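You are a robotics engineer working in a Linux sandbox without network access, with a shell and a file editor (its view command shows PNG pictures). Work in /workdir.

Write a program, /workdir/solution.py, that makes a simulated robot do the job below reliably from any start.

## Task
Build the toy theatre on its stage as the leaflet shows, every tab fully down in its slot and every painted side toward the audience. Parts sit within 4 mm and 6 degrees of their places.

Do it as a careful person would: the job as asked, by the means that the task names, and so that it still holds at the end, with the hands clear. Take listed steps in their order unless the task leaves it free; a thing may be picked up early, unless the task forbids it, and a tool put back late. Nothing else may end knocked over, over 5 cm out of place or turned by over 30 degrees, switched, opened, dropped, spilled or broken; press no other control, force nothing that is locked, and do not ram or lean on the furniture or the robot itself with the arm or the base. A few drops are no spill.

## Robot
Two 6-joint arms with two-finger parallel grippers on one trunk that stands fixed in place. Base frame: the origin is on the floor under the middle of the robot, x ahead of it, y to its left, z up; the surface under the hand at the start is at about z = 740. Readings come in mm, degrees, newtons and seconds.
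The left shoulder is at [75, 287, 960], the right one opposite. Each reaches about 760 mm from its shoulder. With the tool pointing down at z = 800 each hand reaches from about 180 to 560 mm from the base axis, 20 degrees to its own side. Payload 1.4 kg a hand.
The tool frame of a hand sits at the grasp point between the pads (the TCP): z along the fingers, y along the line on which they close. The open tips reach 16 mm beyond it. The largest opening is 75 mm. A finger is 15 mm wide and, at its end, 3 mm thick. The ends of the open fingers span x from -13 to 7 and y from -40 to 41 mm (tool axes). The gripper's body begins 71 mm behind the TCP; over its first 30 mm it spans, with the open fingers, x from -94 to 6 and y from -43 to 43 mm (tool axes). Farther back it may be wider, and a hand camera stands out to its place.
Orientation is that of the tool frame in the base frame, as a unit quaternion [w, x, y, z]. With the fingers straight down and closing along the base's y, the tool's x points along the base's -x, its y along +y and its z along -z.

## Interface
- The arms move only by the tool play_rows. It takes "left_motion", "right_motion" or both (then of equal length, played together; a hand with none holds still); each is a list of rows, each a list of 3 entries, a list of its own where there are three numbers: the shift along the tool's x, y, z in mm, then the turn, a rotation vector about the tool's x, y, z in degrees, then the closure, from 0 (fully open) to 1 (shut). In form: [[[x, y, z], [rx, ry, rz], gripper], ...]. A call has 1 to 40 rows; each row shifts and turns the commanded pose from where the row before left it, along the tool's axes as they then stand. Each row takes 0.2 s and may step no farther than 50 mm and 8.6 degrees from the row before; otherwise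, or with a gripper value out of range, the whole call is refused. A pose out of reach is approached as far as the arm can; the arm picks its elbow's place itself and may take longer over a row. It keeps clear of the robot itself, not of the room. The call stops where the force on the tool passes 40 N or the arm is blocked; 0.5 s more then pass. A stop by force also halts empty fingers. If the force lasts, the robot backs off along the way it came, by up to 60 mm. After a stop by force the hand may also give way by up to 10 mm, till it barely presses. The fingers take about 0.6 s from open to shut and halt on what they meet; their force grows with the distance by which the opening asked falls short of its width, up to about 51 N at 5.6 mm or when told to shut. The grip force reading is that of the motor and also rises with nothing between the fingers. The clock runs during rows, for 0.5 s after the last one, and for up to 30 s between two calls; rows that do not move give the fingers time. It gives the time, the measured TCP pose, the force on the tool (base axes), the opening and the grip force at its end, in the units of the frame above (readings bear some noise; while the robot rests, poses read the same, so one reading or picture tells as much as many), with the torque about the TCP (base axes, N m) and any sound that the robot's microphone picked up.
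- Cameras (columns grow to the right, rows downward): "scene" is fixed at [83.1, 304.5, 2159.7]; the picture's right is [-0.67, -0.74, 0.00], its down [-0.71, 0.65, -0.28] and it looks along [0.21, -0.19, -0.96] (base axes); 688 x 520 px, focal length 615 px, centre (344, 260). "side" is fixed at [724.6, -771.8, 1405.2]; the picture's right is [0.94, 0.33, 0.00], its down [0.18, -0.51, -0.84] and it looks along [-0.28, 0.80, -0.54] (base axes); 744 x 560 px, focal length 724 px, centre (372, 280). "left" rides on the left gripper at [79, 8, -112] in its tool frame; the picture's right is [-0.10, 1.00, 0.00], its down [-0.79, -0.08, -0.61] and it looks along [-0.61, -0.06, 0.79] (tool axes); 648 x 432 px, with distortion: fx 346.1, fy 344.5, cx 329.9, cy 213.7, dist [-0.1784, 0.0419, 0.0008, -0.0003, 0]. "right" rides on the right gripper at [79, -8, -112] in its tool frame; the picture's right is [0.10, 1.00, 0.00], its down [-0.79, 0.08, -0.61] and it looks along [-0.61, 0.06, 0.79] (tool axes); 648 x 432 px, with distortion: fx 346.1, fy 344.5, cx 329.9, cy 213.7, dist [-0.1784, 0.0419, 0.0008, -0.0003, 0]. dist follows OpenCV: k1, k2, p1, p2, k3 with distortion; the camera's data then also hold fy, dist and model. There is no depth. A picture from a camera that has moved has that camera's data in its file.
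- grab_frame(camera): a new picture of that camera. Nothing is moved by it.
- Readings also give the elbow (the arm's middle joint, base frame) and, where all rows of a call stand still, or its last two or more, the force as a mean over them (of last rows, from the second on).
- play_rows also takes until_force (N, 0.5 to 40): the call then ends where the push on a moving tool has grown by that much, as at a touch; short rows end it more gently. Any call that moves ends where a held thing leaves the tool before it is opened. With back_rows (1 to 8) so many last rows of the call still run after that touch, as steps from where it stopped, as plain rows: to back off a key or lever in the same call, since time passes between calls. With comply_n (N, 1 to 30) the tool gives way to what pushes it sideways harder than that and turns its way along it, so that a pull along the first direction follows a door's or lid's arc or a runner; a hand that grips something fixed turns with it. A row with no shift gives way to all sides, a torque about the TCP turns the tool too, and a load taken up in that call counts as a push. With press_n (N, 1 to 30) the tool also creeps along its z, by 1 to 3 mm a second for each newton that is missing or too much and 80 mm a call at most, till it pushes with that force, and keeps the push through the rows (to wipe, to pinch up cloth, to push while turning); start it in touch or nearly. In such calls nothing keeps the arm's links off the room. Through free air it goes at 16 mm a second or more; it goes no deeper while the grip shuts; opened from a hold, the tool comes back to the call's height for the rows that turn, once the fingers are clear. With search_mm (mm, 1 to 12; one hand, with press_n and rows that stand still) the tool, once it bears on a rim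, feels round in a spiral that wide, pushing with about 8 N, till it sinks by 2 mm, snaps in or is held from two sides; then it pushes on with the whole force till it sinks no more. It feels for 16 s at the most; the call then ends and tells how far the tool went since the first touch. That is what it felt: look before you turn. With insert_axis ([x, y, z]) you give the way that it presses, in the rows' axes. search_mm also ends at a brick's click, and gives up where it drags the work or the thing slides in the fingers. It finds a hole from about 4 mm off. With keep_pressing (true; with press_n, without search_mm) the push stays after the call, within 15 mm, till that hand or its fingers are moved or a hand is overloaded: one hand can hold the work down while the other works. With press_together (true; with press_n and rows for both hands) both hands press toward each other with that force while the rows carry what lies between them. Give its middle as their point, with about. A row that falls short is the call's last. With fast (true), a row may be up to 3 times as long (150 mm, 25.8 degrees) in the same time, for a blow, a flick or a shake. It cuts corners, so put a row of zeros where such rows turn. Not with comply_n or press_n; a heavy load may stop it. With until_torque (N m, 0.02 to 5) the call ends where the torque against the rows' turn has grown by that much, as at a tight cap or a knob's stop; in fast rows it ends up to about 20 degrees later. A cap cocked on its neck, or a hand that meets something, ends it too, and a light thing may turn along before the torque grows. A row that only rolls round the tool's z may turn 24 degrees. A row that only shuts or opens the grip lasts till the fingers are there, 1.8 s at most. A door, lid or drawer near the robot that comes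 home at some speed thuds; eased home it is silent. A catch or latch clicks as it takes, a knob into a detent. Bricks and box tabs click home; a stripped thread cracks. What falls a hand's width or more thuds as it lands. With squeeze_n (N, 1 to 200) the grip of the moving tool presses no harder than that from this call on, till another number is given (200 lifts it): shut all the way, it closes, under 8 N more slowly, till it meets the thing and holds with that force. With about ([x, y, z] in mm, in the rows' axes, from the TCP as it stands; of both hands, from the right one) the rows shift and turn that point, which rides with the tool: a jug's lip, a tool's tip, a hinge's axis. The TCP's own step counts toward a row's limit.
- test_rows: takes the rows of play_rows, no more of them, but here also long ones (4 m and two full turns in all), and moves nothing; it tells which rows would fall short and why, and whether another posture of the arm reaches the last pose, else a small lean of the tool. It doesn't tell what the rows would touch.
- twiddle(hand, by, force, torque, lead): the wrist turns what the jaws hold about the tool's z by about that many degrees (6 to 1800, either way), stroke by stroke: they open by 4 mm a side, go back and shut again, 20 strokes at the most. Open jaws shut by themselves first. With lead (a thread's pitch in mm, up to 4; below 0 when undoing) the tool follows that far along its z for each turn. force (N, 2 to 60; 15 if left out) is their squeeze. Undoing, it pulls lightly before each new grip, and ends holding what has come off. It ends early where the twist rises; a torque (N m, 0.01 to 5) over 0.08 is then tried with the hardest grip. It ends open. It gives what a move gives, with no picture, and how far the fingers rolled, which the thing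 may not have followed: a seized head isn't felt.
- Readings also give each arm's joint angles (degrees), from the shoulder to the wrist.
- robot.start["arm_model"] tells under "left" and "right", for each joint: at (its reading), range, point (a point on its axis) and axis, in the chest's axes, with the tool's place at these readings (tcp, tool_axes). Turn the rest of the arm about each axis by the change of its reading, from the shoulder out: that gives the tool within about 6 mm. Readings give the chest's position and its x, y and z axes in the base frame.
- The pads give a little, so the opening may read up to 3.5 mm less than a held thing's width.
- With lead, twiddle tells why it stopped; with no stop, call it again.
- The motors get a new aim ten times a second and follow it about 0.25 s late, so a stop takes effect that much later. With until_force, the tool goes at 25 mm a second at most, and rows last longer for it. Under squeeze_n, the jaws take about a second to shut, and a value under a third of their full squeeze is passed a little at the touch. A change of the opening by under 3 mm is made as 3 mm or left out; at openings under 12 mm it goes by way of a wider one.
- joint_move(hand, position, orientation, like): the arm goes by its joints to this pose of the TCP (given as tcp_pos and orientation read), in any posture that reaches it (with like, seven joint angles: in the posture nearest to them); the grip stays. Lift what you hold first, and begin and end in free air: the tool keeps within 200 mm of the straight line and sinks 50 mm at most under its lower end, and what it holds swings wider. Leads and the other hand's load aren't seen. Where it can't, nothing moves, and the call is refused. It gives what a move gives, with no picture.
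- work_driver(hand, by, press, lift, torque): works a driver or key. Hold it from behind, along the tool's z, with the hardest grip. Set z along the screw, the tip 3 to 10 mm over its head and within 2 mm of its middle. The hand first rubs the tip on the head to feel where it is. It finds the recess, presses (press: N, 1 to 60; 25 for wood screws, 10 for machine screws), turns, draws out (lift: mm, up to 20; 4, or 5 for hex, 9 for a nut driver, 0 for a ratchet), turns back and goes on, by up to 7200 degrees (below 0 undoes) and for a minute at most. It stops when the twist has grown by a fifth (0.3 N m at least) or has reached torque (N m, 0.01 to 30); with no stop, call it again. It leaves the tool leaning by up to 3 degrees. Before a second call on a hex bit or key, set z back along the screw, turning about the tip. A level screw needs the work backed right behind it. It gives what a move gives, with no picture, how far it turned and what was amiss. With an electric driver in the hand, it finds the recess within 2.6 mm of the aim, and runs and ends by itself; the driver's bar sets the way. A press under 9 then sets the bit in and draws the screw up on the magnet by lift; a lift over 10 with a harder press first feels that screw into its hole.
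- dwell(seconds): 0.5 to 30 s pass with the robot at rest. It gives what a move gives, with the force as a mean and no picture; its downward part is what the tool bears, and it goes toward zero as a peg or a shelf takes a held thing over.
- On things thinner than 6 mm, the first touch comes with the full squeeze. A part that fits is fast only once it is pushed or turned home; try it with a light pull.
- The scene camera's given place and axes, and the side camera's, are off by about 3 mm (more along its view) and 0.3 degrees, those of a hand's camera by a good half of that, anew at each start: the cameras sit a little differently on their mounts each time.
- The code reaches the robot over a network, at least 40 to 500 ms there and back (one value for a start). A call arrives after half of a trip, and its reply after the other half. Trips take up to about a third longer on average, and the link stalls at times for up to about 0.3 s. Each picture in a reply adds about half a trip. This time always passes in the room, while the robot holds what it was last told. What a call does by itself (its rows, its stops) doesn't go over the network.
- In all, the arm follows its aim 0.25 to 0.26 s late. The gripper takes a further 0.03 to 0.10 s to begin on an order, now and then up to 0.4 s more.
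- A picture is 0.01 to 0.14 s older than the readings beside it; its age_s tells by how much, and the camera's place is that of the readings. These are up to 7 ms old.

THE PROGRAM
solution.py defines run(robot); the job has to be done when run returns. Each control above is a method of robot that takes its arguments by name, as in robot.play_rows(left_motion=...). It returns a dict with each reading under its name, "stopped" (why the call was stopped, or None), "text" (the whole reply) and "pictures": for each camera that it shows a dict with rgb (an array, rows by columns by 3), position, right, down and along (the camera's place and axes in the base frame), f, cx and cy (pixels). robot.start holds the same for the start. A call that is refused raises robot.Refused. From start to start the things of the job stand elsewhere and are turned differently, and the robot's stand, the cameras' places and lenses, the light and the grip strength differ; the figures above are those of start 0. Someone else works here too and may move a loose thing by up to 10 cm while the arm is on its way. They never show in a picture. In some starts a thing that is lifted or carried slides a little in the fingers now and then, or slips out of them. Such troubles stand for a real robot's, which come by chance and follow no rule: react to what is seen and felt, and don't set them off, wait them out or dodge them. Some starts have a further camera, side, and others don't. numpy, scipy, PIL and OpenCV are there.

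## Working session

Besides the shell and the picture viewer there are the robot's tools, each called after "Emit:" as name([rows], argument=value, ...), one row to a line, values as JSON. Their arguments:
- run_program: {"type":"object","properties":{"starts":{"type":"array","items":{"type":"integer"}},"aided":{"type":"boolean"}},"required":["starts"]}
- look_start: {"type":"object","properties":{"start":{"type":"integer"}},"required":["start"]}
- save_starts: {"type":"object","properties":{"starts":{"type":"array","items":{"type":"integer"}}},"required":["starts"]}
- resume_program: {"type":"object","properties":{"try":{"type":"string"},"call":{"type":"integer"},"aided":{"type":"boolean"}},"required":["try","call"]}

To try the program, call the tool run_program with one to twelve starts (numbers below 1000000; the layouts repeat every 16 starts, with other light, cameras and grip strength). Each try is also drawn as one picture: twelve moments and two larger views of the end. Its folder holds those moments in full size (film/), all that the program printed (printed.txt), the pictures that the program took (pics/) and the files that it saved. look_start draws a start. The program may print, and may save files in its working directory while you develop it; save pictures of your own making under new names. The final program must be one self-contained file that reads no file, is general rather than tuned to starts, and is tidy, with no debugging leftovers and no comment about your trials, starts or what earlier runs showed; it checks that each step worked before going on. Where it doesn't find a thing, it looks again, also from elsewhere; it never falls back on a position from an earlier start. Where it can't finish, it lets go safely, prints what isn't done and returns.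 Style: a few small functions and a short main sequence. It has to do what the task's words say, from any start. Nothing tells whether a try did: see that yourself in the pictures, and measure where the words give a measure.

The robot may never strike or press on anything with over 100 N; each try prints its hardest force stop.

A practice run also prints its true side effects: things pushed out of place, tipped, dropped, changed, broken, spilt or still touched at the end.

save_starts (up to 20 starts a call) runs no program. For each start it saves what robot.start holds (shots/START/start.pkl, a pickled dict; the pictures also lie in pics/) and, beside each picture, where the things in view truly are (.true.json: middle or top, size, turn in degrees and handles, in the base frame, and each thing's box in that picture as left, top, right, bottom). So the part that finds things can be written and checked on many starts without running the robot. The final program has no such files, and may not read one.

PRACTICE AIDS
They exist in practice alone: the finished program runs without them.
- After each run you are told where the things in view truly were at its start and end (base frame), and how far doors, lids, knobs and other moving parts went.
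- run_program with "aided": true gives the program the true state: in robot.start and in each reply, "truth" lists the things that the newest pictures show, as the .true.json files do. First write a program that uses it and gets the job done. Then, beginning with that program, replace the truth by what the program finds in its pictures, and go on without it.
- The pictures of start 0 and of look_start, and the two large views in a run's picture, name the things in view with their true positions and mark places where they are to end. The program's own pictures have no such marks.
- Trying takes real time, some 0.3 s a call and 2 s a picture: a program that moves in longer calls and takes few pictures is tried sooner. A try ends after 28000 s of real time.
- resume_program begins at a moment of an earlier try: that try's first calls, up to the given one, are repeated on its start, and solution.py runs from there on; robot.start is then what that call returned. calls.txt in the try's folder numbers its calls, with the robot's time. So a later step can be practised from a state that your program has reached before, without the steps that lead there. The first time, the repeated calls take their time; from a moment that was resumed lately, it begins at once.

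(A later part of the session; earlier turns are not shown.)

View /workdir/v/all_side.png

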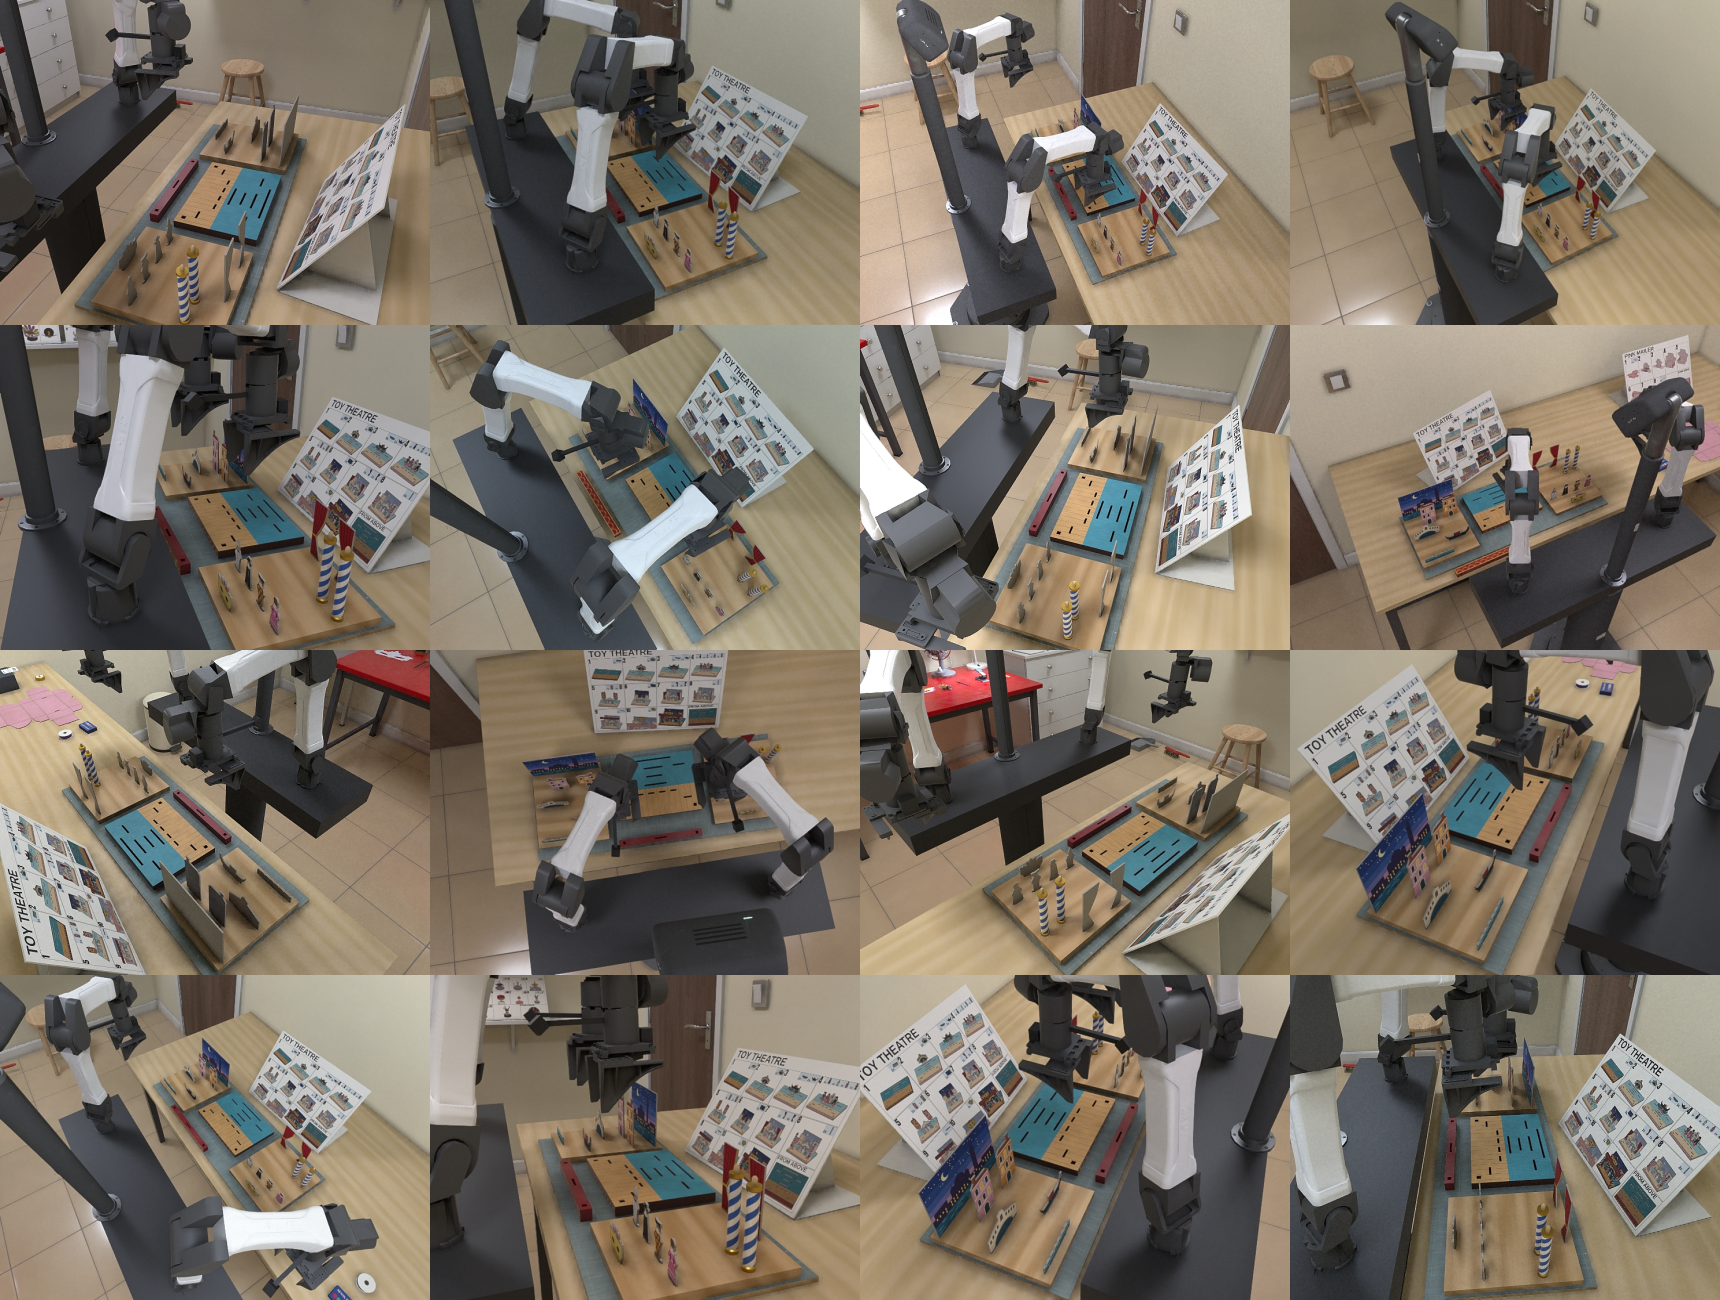

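```bash
cd /workdir; cat > geo.py <<'E'
import numpy as np, json, cv2
def cam(f):
    c=json.load(open(f)); return {k:(np.array(v) if isinstance(v,list) else v) for k,v in c.items()}
def ray(c,u,v):
    if 'dist' in c:
        K=np.array([[c['f'],0,c['cx']],[0,c['fy'],c['cy']],[0,0,1]])
        x,y=cv2.undistortPointsIter(np.array([[[u,v]]],float),K,np.array(c['dist']),None,None,(3,100,1e-9))[0,0]
    else: x,y=(u-c['cx'])/c['f'],(v-c['cy'])/c['f']
    d=c['along']+x*c['right']+y*c['down']; return c['position'],d/np.linalg.norm(d)
def onz(c,u,v,z):
    o,d=ray(c,u,v); return o+d*(z-o[2])/d[2]
def tri(rays):
    A=sum(np.eye(3)-np.outer(d,d) for o,d in rays); b=sum((np.eye(3)-np.outer(d,d))@o for o,d in rays)
    return np.linalg.solve(A,b)
E
python3 -c "
from geo import *
a=cam('start0/pics/000_scene.json');b=cam('start0/pics/000_side.json')
print(tri([ray(a,136,126),ray(b,702,180)]),tri([ray(a,300,26),ray(b,665,358)]),onz(b,479,498,741),onz(a,190,222,741))
"
```

```text
[ 844.1723654   198.30574025 1004.98828528] [ 799.44527813 -216.54641935 1006.26654775] [ 651.37871267 -189.93233819  741.        ] [718.86645724 234.66465511 741.        ]
```

```bash
cd /workdir; cat > lib0.py <<'E'
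import numpy as np, pickle, time
from scipy.spatial.transform import Rotation as Rot
np.set_printoptions(precision=1,suppress=True,linewidth=200)
def rotm(v): return Rot.from_rotvec(np.radians(v)).as_matrix()
def rotv(R): return np.degrees(Rot.from_matrix(R).as_rotvec())
def quat(q): return Rot.from_quat([q[1],q[2],q[3],q[0]]).as_matrix()
DOWN=np.diag([-1.,1,-1])
class Arm:
    def __init__(s,robot,name):
        s.robot=robot; s.name=name; s.take(robot.start); s.cp,s.cR=s.p.copy(),s.R.copy(); s.g=0
    def take(s,r):
        s.r=r; n=s.name
        s.p=np.array(r[n+'_tcp_pos'],float); s.R=quat(r[n+'_orientation']); s.f=np.array(r[n+'_wrist_force']); s.w=r[n+'_grip_width']
    def rows(s,p,R,g,step=35,turn=7):
        rv=rotv(s.cR.T@R); d=np.array(p,float)-s.cp
        n=max(1,int(np.ceil(max(np.linalg.norm(d)/step,np.linalg.norm(rv)/turn))))
        out=[];Rc=s.cR
        for i in range(n):
            out.append([(Rc.T@d/n).tolist(),(rv/n).tolist(),g]); Rc=Rc@rotm(rv/n)
        return out
    def go(s,p,R=None,g=None,step=35,hold=1,**kw):
        R=s.cR if R is None else R
        s.g=s.g if g is None else g
        rows=s.rows(p,R,s.g,step)+[[[0,0,0],[0,0,0],s.g]]*hold
        for i in range(0,len(rows),40):
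            r=s.robot.play_rows(**{s.name+'_motion':rows[i:i+40]},**kw); s.take(r)
        s.cp,s.cR=np.array(p,float),R
        print(s.name,'cmd',s.cp,'err',s.p-s.cp,rotv(s.R@s.cR.T),'f',s.f,'w',s.w,'j',r[s.name+'_joint angles'],r['stopped'],list(r['pictures']),r['time'])
        return r
E
cat lib0.py > solution.py; cat >> solution.py <<'E'
def run(robot):
    L=Arm(robot,'left')
    r=L.go(L.cp); print(r['text'])
    L.go(L.cp);L.go(L.cp)
    c=np.array([753,7,873.]); n=np.array([-0.88,0.12,0.46]); n/=np.linalg.norm(n)
    u=np.array([0.13,0.99,0]); up=np.cross(u,n); up*=np.sign(up[2])
    R=rotm([0,0,-8])@rotm([0,-42,0])@DOWN
    off=R@np.array([79,8,-112.])
    print(R@np.array([-.61,-.06,.79]))
    for dist,a,b in [(330,0,30),(215,130,90),(215,0,90),(215,-130,90),(215,-130,0),(215,0,0),(215,130,0)]:
        cam=c+n*dist+u*a+up*b
        L.go(cam-off,R)
        r=robot.grab_frame(camera='left')
    print(r['text'], r.keys())
E
```

```text
(no output)
```

Emit:
run_program(starts=[0], aided=true)

```text
start 0: the program ran to its end; ended at 14 s after 17 calls; force stops 0; side effects: none; picture: runs/003_start0/film.png
truly, at the start (base frame, mm): toy stage middle [485.0, 40.0, 760.0], turned -90.0 degrees; cream bridge middle [460.0, 372.0, 795.0], turned -90.0 degrees; black gondola middle [405.0, 270.0, 781.0], turned -90.0 degrees; teal wave strip middle [350.0, 364.0, 771.0], turned -90.0 degrees; red harlequin figure middle [405.0, -270.0, 791.0], turned -90.0 degrees; pink lady figure middle [405.0, -326.0, 791.0], turned -90.0 degrees; white clown figure middle [405.0, -158.0, 794.0], turned -90.0 degrees; black doctor figure middle [405.0, -215.0, 792.0], turned -90.0 degrees; orange house middle [515.0, 252.0, 822.0], turned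 -90.0 degrees; pink house middle [515.0, 342.0, 822.0], turned -90.0 degrees; blue backdrop middle [572.0, 322.0, 829.0], turned -90.0 degrees; left red curtain middle [570.0, -172.0, 822.0], turned -90.0 degrees; right red curtain middle [570.0, -252.0, 822.0], turned -90.0 degrees; gold mask crest middle [350.0, -242.0, 784.0], turned -90.0 degrees; striped column middle [515.0, -287.0, 829.0], turned -90.0 degrees; striped column middle [515.0, -334.0, 829.0], turned -90.0 degrees
truly, at the end (base frame, mm): toy stage middle [485.0, 40.0, 760.0], turned -90.0 degrees; cream bridge middle [460.0, 372.0, 795.0], turned -90.0 degrees; black gondola middle [405.0, 270.0, 781.0], turned -90.0 degrees; teal wave strip middle [350.0, 364.0, 771.0], turned -90.0 degrees; red harlequin figure middle [405.0, -270.0, 791.0], turned -90.0 degrees; pink lady figure middle [405.0, -326.0, 791.0], turned -90.0 degrees; white clown figure middle [405.0, -158.0, 794.0], turned -90.0 degrees; black doctor figure middle [405.0, -215.0, 792.0], turned -90.0 degrees; orange house middle [515.0, 252.0, 822.0], turned -90.0 degrees; pink house middle [515.0, 342.0, 822.0], turned -90.0 degrees; blue backdrop middle [572.0, 322.0, 829.0], turned -90.0 degrees; left red curtain middle [570.0, -172.0, 822.0], turned -90.0 degrees; right red curtain middle [570.0, -252.0, 822.0], turned -90.0 degrees; gold mask crest middle [350.0, -242.0, 784.0], turned -90.0 degrees; striped column middle [515.0, -287.0, 829.0], turned -90.0 degrees; striped column middle [515.0, -334.0, 829.0], turned -90.0 degrees
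left cmd [ 258.8   87.3 1012.6] err [0.1 0.  0. ] [0. 0. 0.] f [ 0.   0.2 -0.1] w 75.0 j [41.1, 11.3, 0.0, 84.7, 83.6, 89.8, 40.8] None [] 1.0
time: 1.0
left_tcp_pos: [258.9, 87.3, 1012.6]
left_orientation: [0.001, 0.003, 1.0, -0.003]
left_wrist_force: [0.0, 0.2, -0.1]
left_mean force: [-0.1, 0.04, -0.01]
left_moment: [0.01, -0.02, 0.03]
left_grip_width: 75.0
left_finger_force: 0.0
left_joint angles: [41.1, 11.3, 0.0, 84.7, 83.6, 89.8, 40.8]
left_elbow: [114.0, 253.1, 1218.8]
right_tcp_pos: [263.3, -460.2, 969.1]
right_orientation: [-0.006, 0.001, 1.0, -0.004]
right_wrist_force: [0.4, 0.5, 0.1]
right_mean force: [0.0, 0.19, -0.04]
right_moment: [-0.01, 0.01, 0.01]
right_grip_width: 75.0
right_finger_force: 0.1
right_joint angles: [-32.6, 5.3, 0.0, 101.7, 73.4, 90.7, -32.5]
right_elbow: [96.9, -324.1, 1222.8]
left joints allow a turn about the tool's z of: [170.0, -70.0]
chest position: [-0.0, -0.1, 959.8]
chest axes: [[1.0, 0.0, 0.0], [0.0, 1.0, 0.0], [0.0, 0.0, 1.0]]
left cmd [ 258.8   87.3 1012.6] err [0.1 0.  0. ] [0. 0. 0.] f [-0.3 -0.3  0. ] w 75.0 j [41.1, 11.3, 0.0, 84.7, 83.6, 89.8, 40.8] None [] 2.0
left cmd [ 258.8   87.3 1012.6] err [0.1 0.  0. ] [0. 0. 0.] f [-0.3  0.3  0.2] w 75.0 j [41.1, 11.3, 0.0, 84.7, 83.6, 89.8, 40.8] None [] 3.0
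[ 1.  -0.2 -0.2]
left cmd [ 607.6   18.3 1021. ] err [-89.3  14.6   7. ] [-0.5  9.6  1.4] f [-3.7  2.2  0.4] w 75.0 j [32.2, 53.4, 0.0, 17.2, 79.0, 102.2, 22.9] None [] 5.4
left cmd [ 753.   129.6 1021.3] err [-224.2  -88.9   -1.5] [-0.1  9.4  1.6] f [-2.8  1.2 -1.2] w 75.0 j [31.0, 54.7, 0.0, 16.8, 77.9, 102.1, 21.8] None [] 6.4
left cmd [ 736.1    0.9 1021.3] err [-206.3   39.     0.5] [-0.3  9.   1.6] f [-1.5  0.8 -1. ] w 75.0 j [31.0, 55.0, 0.0, 15.8, 78.1, 102.1, 21.8] None [] 7.4
left cmd [ 719.2 -127.8 1021.3] err [-190.   165.3   -0.7] [-0.3  9.1  1.5] f [-2.3  2.3 -0.3] w 75.0 j [31.2, 55.3, 0.0, 15.5, 78.3, 102.1, 21.9] None [] 8.3
left cmd [ 678.2 -122.4  941.5] err [-203.6  164.    -3.5] [ 0.7 10.7  1.4] f [ 6.3 -2.8  0.9] w 75.0 j [34.4, 31.3, 0.0, 76.4, 43.8, 103.5, 24.6] None [] 10.0
left cmd [695.1   6.3 941.5] err [-207.3  162.5   -3.1] [ 0.8 10.7  2.2] f [ 5.8 -1.9  0.2] w 75.0 j [18.2, 20.5, 0.0, 92.5, 36.2, 96.1, 11.0] None [] 11.7
left cmd [712.  135.  941.5] err [-213.8  163.8   -4.5] [ 0.5 10.4  2.1] f [ 0.4 -1.2 -0.9] w 75.0 j [-0.9, 18.1, 0.0, 96.2, 34.2, 85.8, -5.4] None [] 13.5
taken dict_keys(['stopped', 'text', 'taken', 'truth', 'pictures'])
```

```bash
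cd /workdir; ls runs/003_start0 runs/003_start0/pics; cat runs/003_start0/calls.txt | cut -c1-200 | head -20
```

```text
runs/003_start0:
calls.txt
film
film.png
pics
printed.txt
solution.py

runs/003_start0/pics:
000_left.json
000_left.png
000_right.json
000_right.png
000_scene.json
000_scene.png
000_side.json
000_side.png
006_left.json
006_left.png
008_left.json
008_left.png
010_left.json
010_left.png
012_left.json
012_left.png
014_left.json
014_left.png
017_left.json
017_left.png
019_left.json
019_left.png
1 1.0 s play_rows
2 2.0 s play_rows
3 3.0 s play_rows
4 5.4 s play_rows
5 5.5 s grab_frame
6 6.4 s play_rows
7 6.5 s grab_frame
8 7.4 s play_rows
9 7.5 s grab_frame
10 8.3 s play_rows
11 8.4 s grab_frame
12 10.0 s play_rows
13 10.1 s grab_frame
14 11.7 s play_rows
15 11.8 s grab_frame
16 13.5 s play_rows
17 13.6 s grab_frame
```

View /workdir/runs/003_start0/film.png

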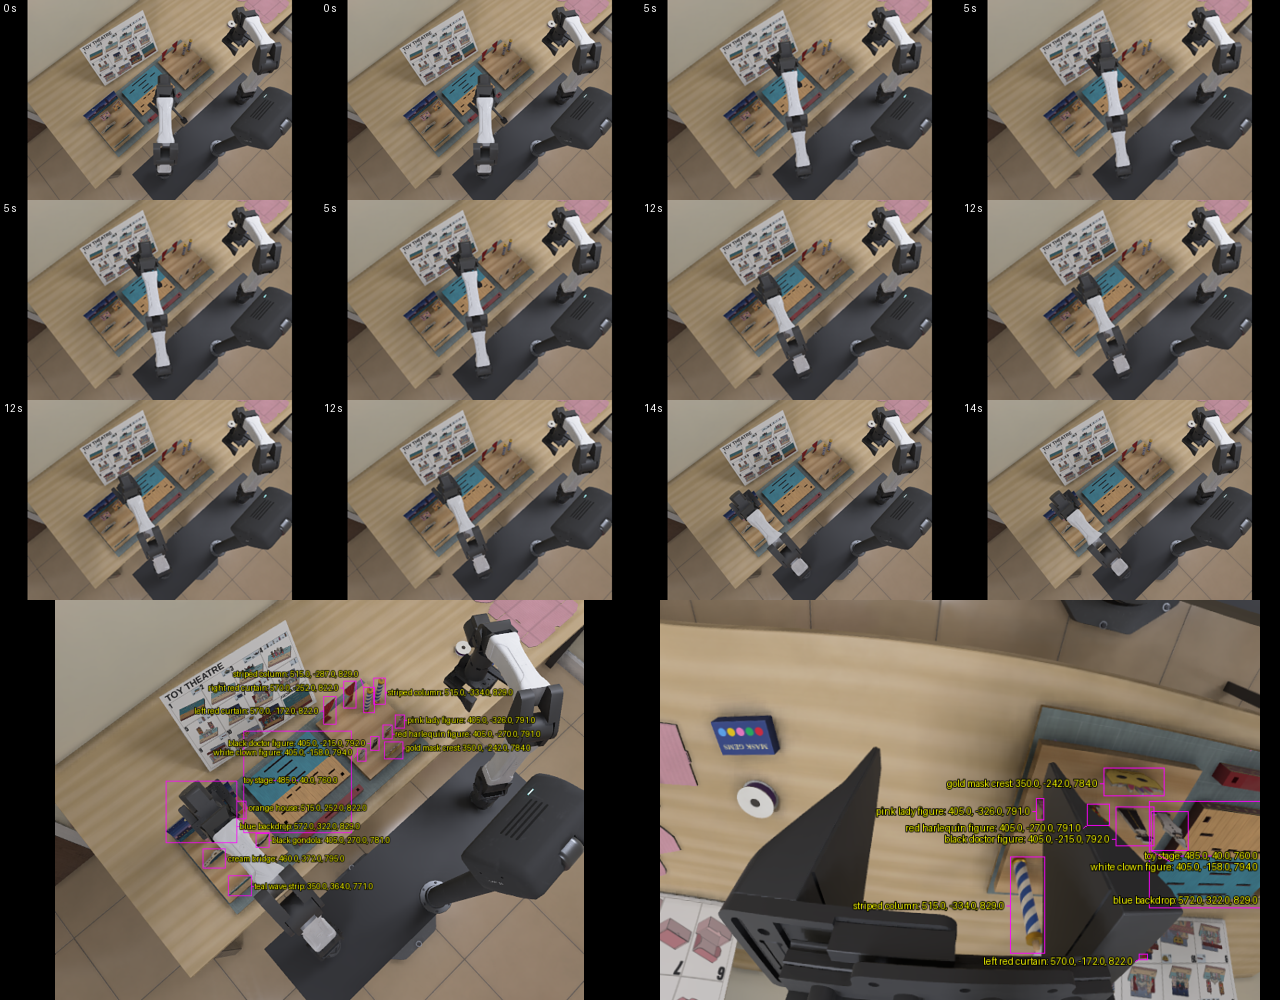

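```bash
cd /workdir; cat > kin.py <<'E'
import numpy as np, pickle
from scipy.spatial.transform import Rotation as Rot
np.set_printoptions(precision=2,suppress=True,linewidth=200)
def rotm(v): return Rot.from_rotvec(np.radians(v)).as_matrix()
def rotv(R): return np.degrees(Rot.from_matrix(R).as_rotvec())
def quat(q): return Rot.from_quat([q[1],q[2],q[3],q[0]]).as_matrix()
DOWN=np.diag([-1.,1,-1])
IDX=[0,1,3,4,5,6]
def rod(a,t):
    K=np.array([[0,-a[2],a[1]],[a[2],0,-a[0]],[-a[1],a[0],0]]); return np.eye(3)+np.sin(t)*K+(1-np.cos(t))*K@K
class Kin:
    def __init__(s,start,name):
        m=start['arm_model'][name]; c=np.array(start['chest position'])
        s.q0=np.array(m['at'])[IDX]; s.lim=np.array(m['range'])[IDX]
        s.pt=np.array(m['point'])[IDX]+c; s.ax=np.array(m['axis'])[IDX]; s.ax/=np.linalg.norm(s.ax,axis=1)[:,None]
        s.p0=np.array(m['tcp'])+c; s.R0=np.array(m['tool_axes']).T
    def fk(s,q,full=False):
        R=np.eye(3);t=np.zeros(3);P=[];A=[]
        for i in range(6):
            P.append(R@s.pt[i]+t);A.append(R@s.ax[i])
            Ri=rod(s.ax[i],np.radians(q[i]-s.q0[i])); t=t+R@(s.pt[i]-Ri@s.pt[i]); R=R@Ri
        p=R@s.p0+t
        if full: return p,R@s.R0,np.array(P),np.array(A)
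        return p,R@s.R0
    def ik(s,p,R,q,it=60,margin=0):
        q=np.array(q,float)
        for k in range(it):
            pc,Rc,P,A=s.fk(q,True)
            e=np.r_[p-pc,200*np.radians(rotv(R@Rc.T))]
            if np.linalg.norm(e)<0.05: break
            J=np.vstack([np.cross(A,pc-P).T,200*A.T])
            dq=np.degrees(np.linalg.solve(J.T@J+30*np.eye(6),J.T@e))
            dq*=min(1,20/np.abs(dq).max())
            q=np.clip(q+dq,s.lim[:,0]+margin,s.lim[:,1]-margin)
        return q,np.linalg.norm(e)
E
python3 -c "
from kin import *
d=pickle.load(open('shots/0/start.pkl','rb'))
for n in ('left','right'):
  k=Kin(d,n)
  for q in ([0,0,0,0,90,0],[0,0,90,90,90,0],[0,0,90,0,90,0]):
    p,R,P,A=k.fk(q,True); print(n,q,p,R.T.tolist().__repr__()[:0]);print(R);print(np.c_[P,A])
k=Kin(d,'left')
print(k.fk([32.2, 53.4, 17.2, 79.0, 102.2, 22.9]))
print(k.fk([-0.9, 18.1, 96.2, 34.2, 85.8, -5.4]))
"

```

```text
left [0, 0, 0, 0, 90, 0] [  63.89  299.91 1709.09] 
[[ 1. -0. -0.]
 [ 0.  1.  0.]
 [-0.  0.  1.]]
[[  60.    299.9   918.9     0.      0.     -1.  ]
 [  79.98  299.84  959.8    -0.      1.      0.  ]
 [  79.96  299.86 1223.78   -0.      1.      0.  ]
 [  19.88  299.92 1468.79   -0.      1.      0.  ]
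 [ -19.66  299.93 1542.83   -1.      0.      0.  ]
 [  19.89  299.92 1578.09    0.     -0.     -1.  ]]
left [0, 0, 90, 90, 90, 0] [ 280.95  299.91 1043.56] 
[[-1.  0.  0.]
 [ 0.  1.  0.]
 [ 0. -0. -1.]]
[[  60.    299.9   918.9     0.      0.     -1.  ]
 [  79.98  299.84  959.8    -0.      1.      0.  ]
 [  79.96  299.86 1223.78   -0.      1.      0.  ]
 [ 324.97  299.92 1283.86   -0.      1.     -0.  ]
 [ 364.51  299.94 1209.82    1.      0.     -0.  ]
 [ 324.96  299.93 1174.56   -0.     -0.      1.  ]]
left [0, 0, 90, 0, 90, 0] [ 565.28  299.92 1239.84] 
[[-0. -0.  1.]
 [ 0.  1.  0.]
 [-1.  0.  0.]]
[[  60.    299.9   918.9     0.      0.     -1.  ]
 [  79.98  299.84  959.8    -0.      1.      0.  ]
 [  79.96  299.86 1223.78   -0.      1.      0.  ]
 [ 324.97  299.92 1283.86   -0.      1.     -0.  ]
 [ 399.01  299.94 1323.39    0.      0.      1.  ]
 [ 434.28  299.93 1283.84   -1.     -0.     -0.  ]]
right [0, 0, 0, 0, 90, 0] [  63.97 -300.14 1709.1 ] 
[[ 1.  0. -0.]
 [-0.  1. -0.]
 [ 0. -0.  1.]]
[[  60.   -300.1   918.9     0.      0.      1.  ]
 [  80.   -300.02  959.8     0.      1.      0.  ]
 [  79.99 -300.01 1223.82    0.      1.     -0.  ]
 [  20.   -300.08 1468.86    0.      1.      0.  ]
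 [ -19.48 -300.06 1542.82    1.     -0.      0.  ]
 [  20.01 -300.08 1578.17   -0.     -0.      1.  ]]
right [0, 0, 90, 90, 90, 0] [ 281.06 -300.14 1043.58] 
[[-1.  0.  0.]
 [ 0.  1. -0.]
 [-0.  0. -1.]]
[[  60.   -300.1   918.9     0.      0.      1.  ]
 [  80.   -300.02  959.8     0.      1.      0.  ]
 [  79.99 -300.01 1223.82    0.      1.     -0.  ]
 [ 325.03 -300.1  1283.81    0.      1.      0.  ]
 [ 364.51 -300.08 1209.85   -1.      0.     -0.  ]
 [ 325.02 -300.1  1174.51    0.     -0.     -1.  ]]
right [0, 0, 90, 0, 90, 0] [ 565.26 -300.16 1239.84] 
[[ 0.  0.  1.]
 [ 0.  1. -0.]
 [-1. -0.  0.]]
[[  60.   -300.1   918.9     0.      0.      1.  ]
 [  80.   -300.02  959.8     0.      1.      0.  ]
 [  79.99 -300.01 1223.82    0.      1.     -0.  ]
 [ 325.03 -300.1  1283.81    0.      1.      0.  ]
 [ 398.99 -300.08 1323.29    0.     -0.     -1.  ]
 [ 434.33 -300.1  1283.8     1.     -0.      0.  ]]
(array([ 517.96,   33.28, 1027.6 ]), array([[-0.84,  0.11,  0.53],
       [ 0.08,  0.99, -0.08],
       [-0.54, -0.03, -0.84]]))
(array([498.19, 298.75, 936.99]), array([[-0.85,  0.1 ,  0.52],
       [ 0.08,  0.99, -0.07],
       [-0.53, -0.01, -0.85]]))
```

View /workdir/runs/003_start0/pics/014_left.png

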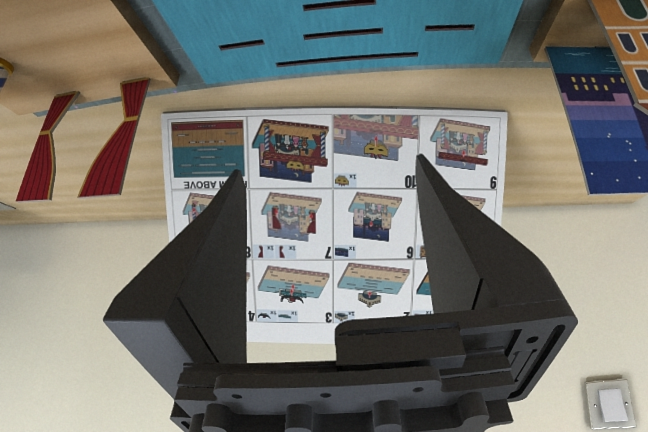

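```bash
cd /workdir; python3 -c "
import cv2,numpy as np
a=cv2.imread('shots/13/pics/000_scene.png');cv2.imwrite('v/a.png',cv2.resize(a,None,fx=2,fy=2,interpolation=cv2.INTER_CUBIC))"
```

```text
(no output)
```

View /workdir/v/a.png

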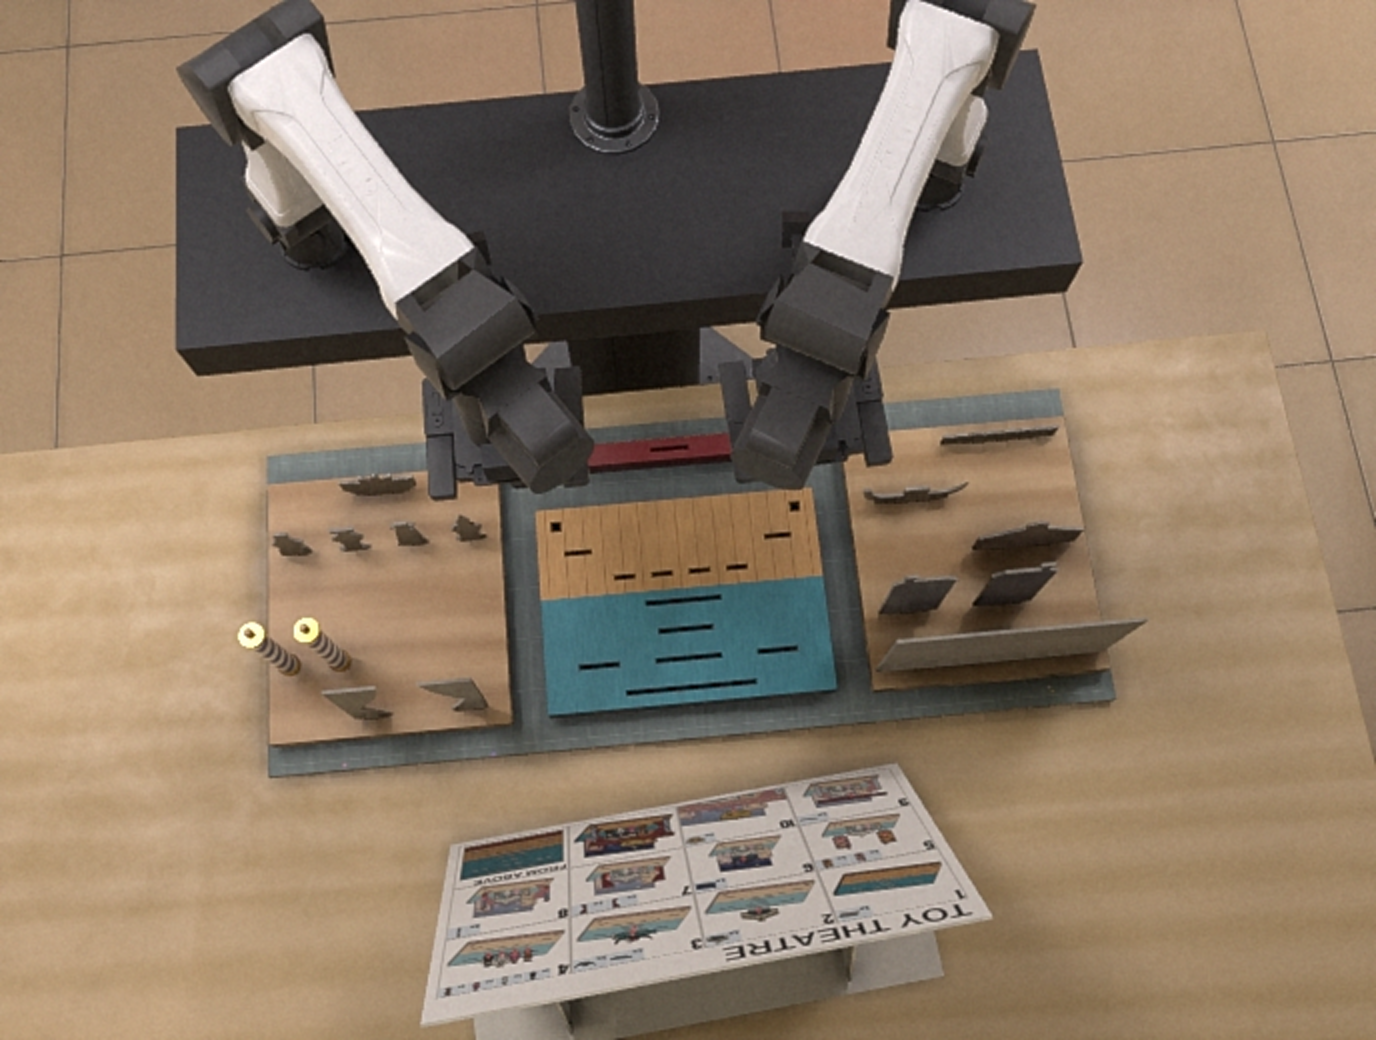

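```bash
cd /workdir; cat > t1.py <<'E'
from geo import *
from kin import *
a=cam('shots/13/pics/000_scene.json')
BL,BR,TL,TR=onz(a,896/2,764/2,743),onz(a,450/2,843/2,743),onz(a,991/2,917/2,1005),onz(a,422/2,1024/2,1005)
print(BL,BR,TL,TR,np.linalg.norm(TL-TR),np.linalg.norm(TL-BL))
c=(BL+BR+TL+TR)/4;u=(BL+TL-BR-TR);u/=np.linalg.norm(u);up=(TL+TR-BL-BR);up/=np.linalg.norm(up);n=np.cross(up,u);print(c,u,up,n)
d=pickle.load(open('shots/13/start.pkl','rb'))
for name,side in (('left',1),('right',-1)):
  k=Kin(d,name)
  for pitch in (25,35,45):
    R=rotm([0,0,np.degrees(np.arctan2(-u[0],u[1]))])@rotm([0,-pitch,0])@DOWN
    for b in (75,-15,-105):
      for aa in (150,50):
        tgt=c+u*aa*side+up*b
        # target seen between the finger tips, 50 mm beyond them
        cp=R@np.array([79,8*side,-112.]); dirv=-cp/np.linalg.norm(cp)
        p=tgt-dirv*60
        q,e=k.ik(p,R,k.q0,margin=3);print(name,pitch,aa,b,p,q,round(e,1))
E
python3 t1.py
```

```text
[602.5  201.88 743.  ] [ 629.82 -216.42  743.  ] [ 752.61  211.95 1005.  ] [ 781.45 -203.48 1005.  ] 416.4336294098481 302.12279265255006
[691.6   -1.52 874.  ] [-0.07  1.    0.  ] [0.5  0.04 0.87] [-0.86 -0.06  0.5 ]
left 25 150 75 [666.82 150.99 968.72] [14.67 68.31  8.2  77.16 97.69 16.7 ] 75.8
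left 25 50 75 [673.54  51.22 968.72] [ 23.26  69.7    8.2   75.93 101.    24.49] 108.6
left 25 150 -15 [621.94 147.57 890.78] [16.19 73.36 10.06 72.5  98.32 18.26] 16.6
left 25 50 -15 [628.66  47.8  890.78] [ 25.27  75.54   8.2   72.38 101.83  26.58] 52.8
left 25 150 -105 [577.06 144.15 812.84] [17.97 55.36 62.16 39.07 99.04 19.94] 0.0
left 25 50 -105 [583.78  44.37 812.84] [ 27.57  79.89  13.74  64.53 102.72  28.95] 0.6
left 35 150 75 [662.45 150.7  959.24] [ 15.75  68.88   8.2   68.49 101.06  16.12] 33.4
left 35 50 75 [669.17  50.92 959.24] [ 24.69  70.46   8.2   67.43 105.81  23.57] 68.4
left 35 150 -15 [617.57 147.27 881.3 ] [ 17.45  52.74  54.44  39.69 102.03  17.71] 0.0
left 35 50 -15 [624.29  47.5  881.3 ] [ 26.91  76.05   9.49  63.09 107.04  25.93] 14.6
left 35 150 -105 [572.69 143.85 803.37] [ 19.44  47.47  82.49  17.29 103.11  19.43] 0.0
left 35 50 -105 [579.41  44.08 803.37] [ 29.45  59.49  59.28  30.89 108.36  28.29] 0.0
left 45 150 75 [659.79 150.52 949.15] [ 16.82  55.3   38.97  42.64 104.46  14.94] 0.0
left 45 50 75 [666.51  50.74 949.15] [ 26.1   72.01   8.2   57.96 110.6   21.92] 29.8
left 45 150 -15 [614.91 147.1  871.21] [ 18.7   44.12  77.    16.16 105.74  16.37] 0.0
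left 45 50 -15 [621.63  47.32 871.21] [ 28.53  57.38  52.26  30.18 112.26  24.15] 0.0
left 45 150 -105 [570.03 143.67 793.27] [ 20.93  44.03  97.1   -3.36 107.24  18.08] 0.0
left 45 50 -105 [576.75  43.9  793.27] [ 31.31  53.87  77.38   9.49 114.03  26.48] 0.0
right 25 150 75 [ 687.45 -155.31  968.72] [13.44 69.28  7.65 75.58 94.02  8.6 ] 89.7
right 25 50 75 [680.73 -55.53 968.72] [22.33 70.12  7.65 74.9  97.63 16.61] 110.5
right 25 150 -15 [ 642.58 -158.73  890.78] [14.16 74.66  8.49 71.36 94.33  9.32] 28.6
right 25 50 -15 [635.85 -58.96 890.78] [23.66 75.85  7.65 71.23 98.21 17.95] 51.5
right 25 150 -105 [ 597.7  -162.15  812.84] [14.99 59.07 55.26 41.09 94.69 10.12] 0.0
right 25 50 -105 [590.97 -62.38 812.84] [25.21 72.51 28.82 55.19 98.86 19.51] 0.0
right 35 150 75 [ 683.08 -155.6   959.24] [13.99 69.88  7.65 66.52 95.77  8.23] 45.7
right 35 50 75 [676.36 -55.83 959.24] [ 23.32  70.84   7.65  65.94 100.96  15.86] 67.8
right 35 150 -15 [ 638.21 -159.02  881.3 ] [14.79 57.46 45.91 42.12 96.25  9.  ] 0.0
right 35 50 -15 [631.48 -59.25 881.3 ] [ 24.81  75.19  11.28  60.2  101.84  17.4 ] 10.2
right 35 150 -105 [ 593.33 -162.45  803.37] [15.74 49.7  78.64 17.24 96.79  9.79] 0.0
right 35 50 -105 [586.6  -62.67 803.37] [ 26.54  57.16  64.19  25.79 102.78  18.9 ] 0.0
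right 45 150 75 [ 680.42 -155.78  949.15] [14.54 68.34 13.76 53.38 97.53  7.6 ] 0.1
right 45 50 75 [673.7  -56.01 949.15] [ 24.3   72.37   7.65  56.09 104.26  14.63] 27.0
right 45 150 -15 [ 635.54 -159.2   871.21] [15.43 46.9  72.42 16.27 98.16  8.24] 0.0
right 45 50 -15 [628.82 -59.43 871.21] [ 25.95  55.19  56.9   25.09 105.43  16.02] 0.0
right 45 150 -105 [ 590.66 -162.63  793.27] [16.5  45.64 94.53 -4.46 98.91  9.02] 0.0
right 45 50 -105 [583.94 -62.85 793.27] [ 27.87  51.71  82.28   3.6  106.73  17.49] 0.0
```

```bash
cd /workdir; cat lib0.py > solution.py; cat >> solution.py <<'E'
def run(robot):
    L=Arm(robot,'left');Rr=Arm(robot,'right')
    c=np.array([691.6,-1.5,874.]);u=np.array([-0.066,0.998,0]);up=np.array([0.497,0.04,0.867])
    Rr.go([300,-380,1000]);
    for A,side in ((L,1),(Rr,-1)):
        for pitch,aa,b,back in ((45,150,-15,45),(50,150,75,50),(58,50,75,50),(45,50,-15,45),(35,50,-75,55),(35,150,-75,55)):
            R=rotm([0,0,3.8])@rotm([0,-pitch,0])@DOWN
            tgt=c+u*aa*side+up*b
            cp=R@np.array([79,8*side,-112.]); dirv=-cp/np.linalg.norm(cp)
            p=tgt-dirv*back
            if pitch==45 and aa==150: A.go([p[0]-100,p[1],990],R)
            A.go(p,R)
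            robot.grab_frame(camera=A.name)
        A.go([500,150*side,990])
        A.go([300,380*side,1000],DOWN)
E
```

```text
(no output)
```

Emit:
run_program(starts=[13])

```text
start 13: the program ran to its end; ended at 36 s after 31 calls; force stops 0; side effects: none; picture: runs/004_start13/film.png
truly, at the start (base frame, mm): toy stage middle [431.0, 18.0, 760.0], turned -91.0 degrees; cream bridge middle [411.0, 351.0, 795.0], turned -91.0 degrees; black gondola middle [354.0, 249.0, 781.0], turned -91.0 degrees; teal wave strip middle [300.0, 344.0, 771.0], turned -91.0 degrees; red harlequin figure middle [346.0, -291.0, 791.0], turned -91.0 degrees; pink lady figure middle [345.0, -347.0, 791.0], turned -91.0 degrees; white clown figure middle [348.0, -179.0, 794.0], turned -91.0 degrees; black doctor figure middle [347.0, -235.0, 792.0], turned -91.0 degrees; orange house middle [464.0, 230.0, 822.0], turned -91.0 degrees; pink house middle [465.0, 320.0, 822.0], turned -91.0 degrees; blue backdrop middle [522.0, 299.0, 829.0], turned -91.0 degrees; left red curtain middle [512.0, -195.0, 822.0], turned -91.0 degrees; right red curtain middle [511.0, -275.0, 822.0], turned -91.0 degrees; gold mask crest middle [291.0, -262.0, 784.0], turned -91.0 degrees; striped column middle [456.0, -309.0, 829.0], turned -91.0 degrees; striped column middle [455.0, -356.0, 829.0], turned -91.0 degrees
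truly, at the end (base frame, mm): toy stage middle [431.0, 18.0, 760.0], turned -91.0 degrees; cream bridge middle [411.0, 351.0, 795.0], turned -91.0 degrees; black gondola middle [354.0, 249.0, 781.0], turned -91.0 degrees; teal wave strip middle [300.0, 344.0, 771.0], turned -91.0 degrees; red harlequin figure middle [346.0, -291.0, 791.0], turned -91.0 degrees; pink lady figure middle [345.0, -347.0, 791.0], turned -91.0 degrees; white clown figure middle [348.0, -179.0, 794.0], turned -91.0 degrees; black doctor figure middle [347.0, -235.0, 792.0], turned -91.0 degrees; orange house middle [464.0, 230.0, 822.0], turned -91.0 degrees; pink house middle [465.0, 320.0, 822.0], turned -91.0 degrees; blue backdrop middle [522.0, 299.0, 829.0], turned -91.0 degrees; left red curtain middle [512.0, -195.0, 822.0], turned -91.0 degrees; right red curtain middle [511.0, -275.0, 822.0], turned -91.0 degrees; gold mask crest middle [291.0, -262.0, 784.0], turned -91.0 degrees; striped column middle [456.0, -309.0, 829.0], turned -91.0 degrees; striped column middle [455.0, -356.0, 829.0], turned -91.0 degrees
 f [-8.2  2.4  0.5] w 74.9 j [18.4, 46.7, 0.0, 72.0, 18.6, 105.4, 16.4] None [] 6.4
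left cmd [669.2 150.8 943.2] err [-0.7 -3.7  7. ] [-0.7 -0.6 -0.2] f [ 5.4 -2.4  2.2] w 74.9 j [17.3, 50.7, 0.0, 50.4, 30.1, 105.6, 14.1] None [] 8.0
left cmd [675.7  51.  936.2] err [-1.2  0.7  7.4] [ 0.  -0.3 -0.5] f [ 5.1 -1.9  0.3] w 74.9 j [27.2, 59.0, 0.0, 41.3, 25.4, 115.6, 17.2] None [] 9.5
left cmd [636.5  47.5 868.6] err [ 2.   3.  10.1] [ 0.  -0.9  0.2] f [-3.2  2.8  0.2] w 74.9 j [27.5, 61.1, 0.0, 44.0, 33.4, 111.9, 23.1] None [] 11.2
left cmd [599.3  45.2 827.6] err [4.3 2.3 9.8] [ 0.  -1.3  0.4] f [ 2.  -0.7  2.4] w 74.9 j [28.1, 62.7, 0.0, 45.9, 39.6, 108.3, 27.0] None [] 12.5
left cmd [592.7 145.  827.6] err [-0.4 -0.3 -6.6] [0.3 0.4 0.9] f [ 7.5 -3.2 -1.4] w 74.9 j [18.8, 50.3, 0.0, 72.8, 24.7, 103.3, 19.4] None [] 14.0
left cmd [500. 150. 990.] err [ 0.   1.7 -9.2] [ 0.2  0.8 -0.4] f [ 1.   0.8 -1.9] w 74.9 j [21.7, 22.6, 0.0, 80.6, 45.2, 104.1, 21.1] None [] 16.2
left cmd [ 300.  380. 1000.] err [ 1.9 -0.6 -1.5] [-0.1 -0.2  0.3] f [-0.4 -1.4 -0.7] w 74.9 j [-15.7, 5.4, 0.0, 94.7, 79.8, 89.8, -15.4] None [] 18.8
right cmd [ 550.  -157.4  990. ] err [-4.2 -2.3  0.9] [-0.3  0.5  0.2] f [-5.7 -3.5 -1.2] w 74.9 j [18.6, 22.3, 0.0, 83.8, 30.4, 100.5, 10.4] None [] 21.5
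right cmd [ 650.  -157.4  868.6] err [-4.   0.7  3.3] [-0.1  0.2 -0.5] f [-2.9 -0.2  0.6] w 74.9 j [15.5, 49.8, 0.0, 66.9, 19.2, 98.6, 8.6] None [] 23.4
right cmd [ 689.3 -154.4  943.2] err [-1.4  2.3  8.8] [ 0.4 -0.8 -0.2] f [-8.3 -2.2 -1.4] w 74.9 j [14.9, 55.8, 0.0, 41.1, 32.8, 98.5, 7.5] None [] 25.0
right cmd [682.6 -54.6 936.2] err [-1.7  1.2  9.3] [-0.  -0.5  0.5] f [-10.8  -5.8  -0.2] w 74.9 j [25.3, 57.3, 0.0, 44.7, 21.4, 107.7, 11.3] None [] 26.6
right cmd [643.4 -57.6 868.6] err [ 2.9 -2.2  9.5] [-0.3 -1.1 -0.1] f [-9.  -3.7 -1. ] w 74.9 j [25.3, 59.4, 0.0, 47.9, 28.8, 105.6, 15.2] None [] 28.1
right cmd [606.3 -61.  827.6] err [ 6.4 -2.4 11.2] [-0.1 -1.9 -0.4] f [-0.4  0.   1.9] w 74.9 j [25.6, 60.0, 0.0, 51.2, 33.9, 103.2, 17.9] None [] 29.5
right cmd [ 612.9 -160.8  827.6] err [ 0.6 -1.3 -6.1] [-0.3  0.5 -0.6] f [ 7.   2.5 -0.9] w 74.9 j [15.3, 53.2, 0.0, 67.5, 25.5, 97.1, 9.8] None [] 31.0
right cmd [ 500. -150.  990.] err [ 1.  -1.  -7.2] [-0.1  0.7  0.5] f [3.8 2.2 0.9] w 74.9 j [20.7, 21.7, 0.0, 81.7, 43.5, 99.2, 13.7] None [] 33.1
right cmd [ 300. -380. 1000.] err [ 3.4  0.9 -0.4] [ 0.1 -0.5 -0.3] f [2.6 0.7 0.2] w 74.9 j [-15.5, 5.4, 0.0, 94.4, 79.8, 89.8, -15.2] None [] 35.7
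```

```bash
cd /workdir; ls runs/004_start13/pics/*.png; python3 -c "
import cv2,numpy as np,glob
for cam in ('left','right'):
  fs=sorted(glob.glob(f'runs/004_start13/pics/*_{cam}.png'))[1:]
  ims=[cv2.imread(f)[::-1,::-1] for f in fs]
  cv2.imwrite(f'v/{cam}.png',np.vstack([np.hstack(ims[:3]),np.hstack(ims[3:6])]))
"
```

```text
runs/004_start13/pics/000_left.png
runs/004_start13/pics/000_right.png
runs/004_start13/pics/000_scene.png
runs/004_start13/pics/000_side.png
runs/004_start13/pics/005_left.png
runs/004_start13/pics/007_left.png
runs/004_start13/pics/009_left.png
runs/004_start13/pics/011_left.png
runs/004_start13/pics/014_left.png
runs/004_start13/pics/016_left.png
runs/004_start13/pics/022_right.png
runs/004_start13/pics/025_right.png
runs/004_start13/pics/027_right.png
runs/004_start13/pics/029_right.png
runs/004_start13/pics/031_right.png
runs/004_start13/pics/034_right.png
```

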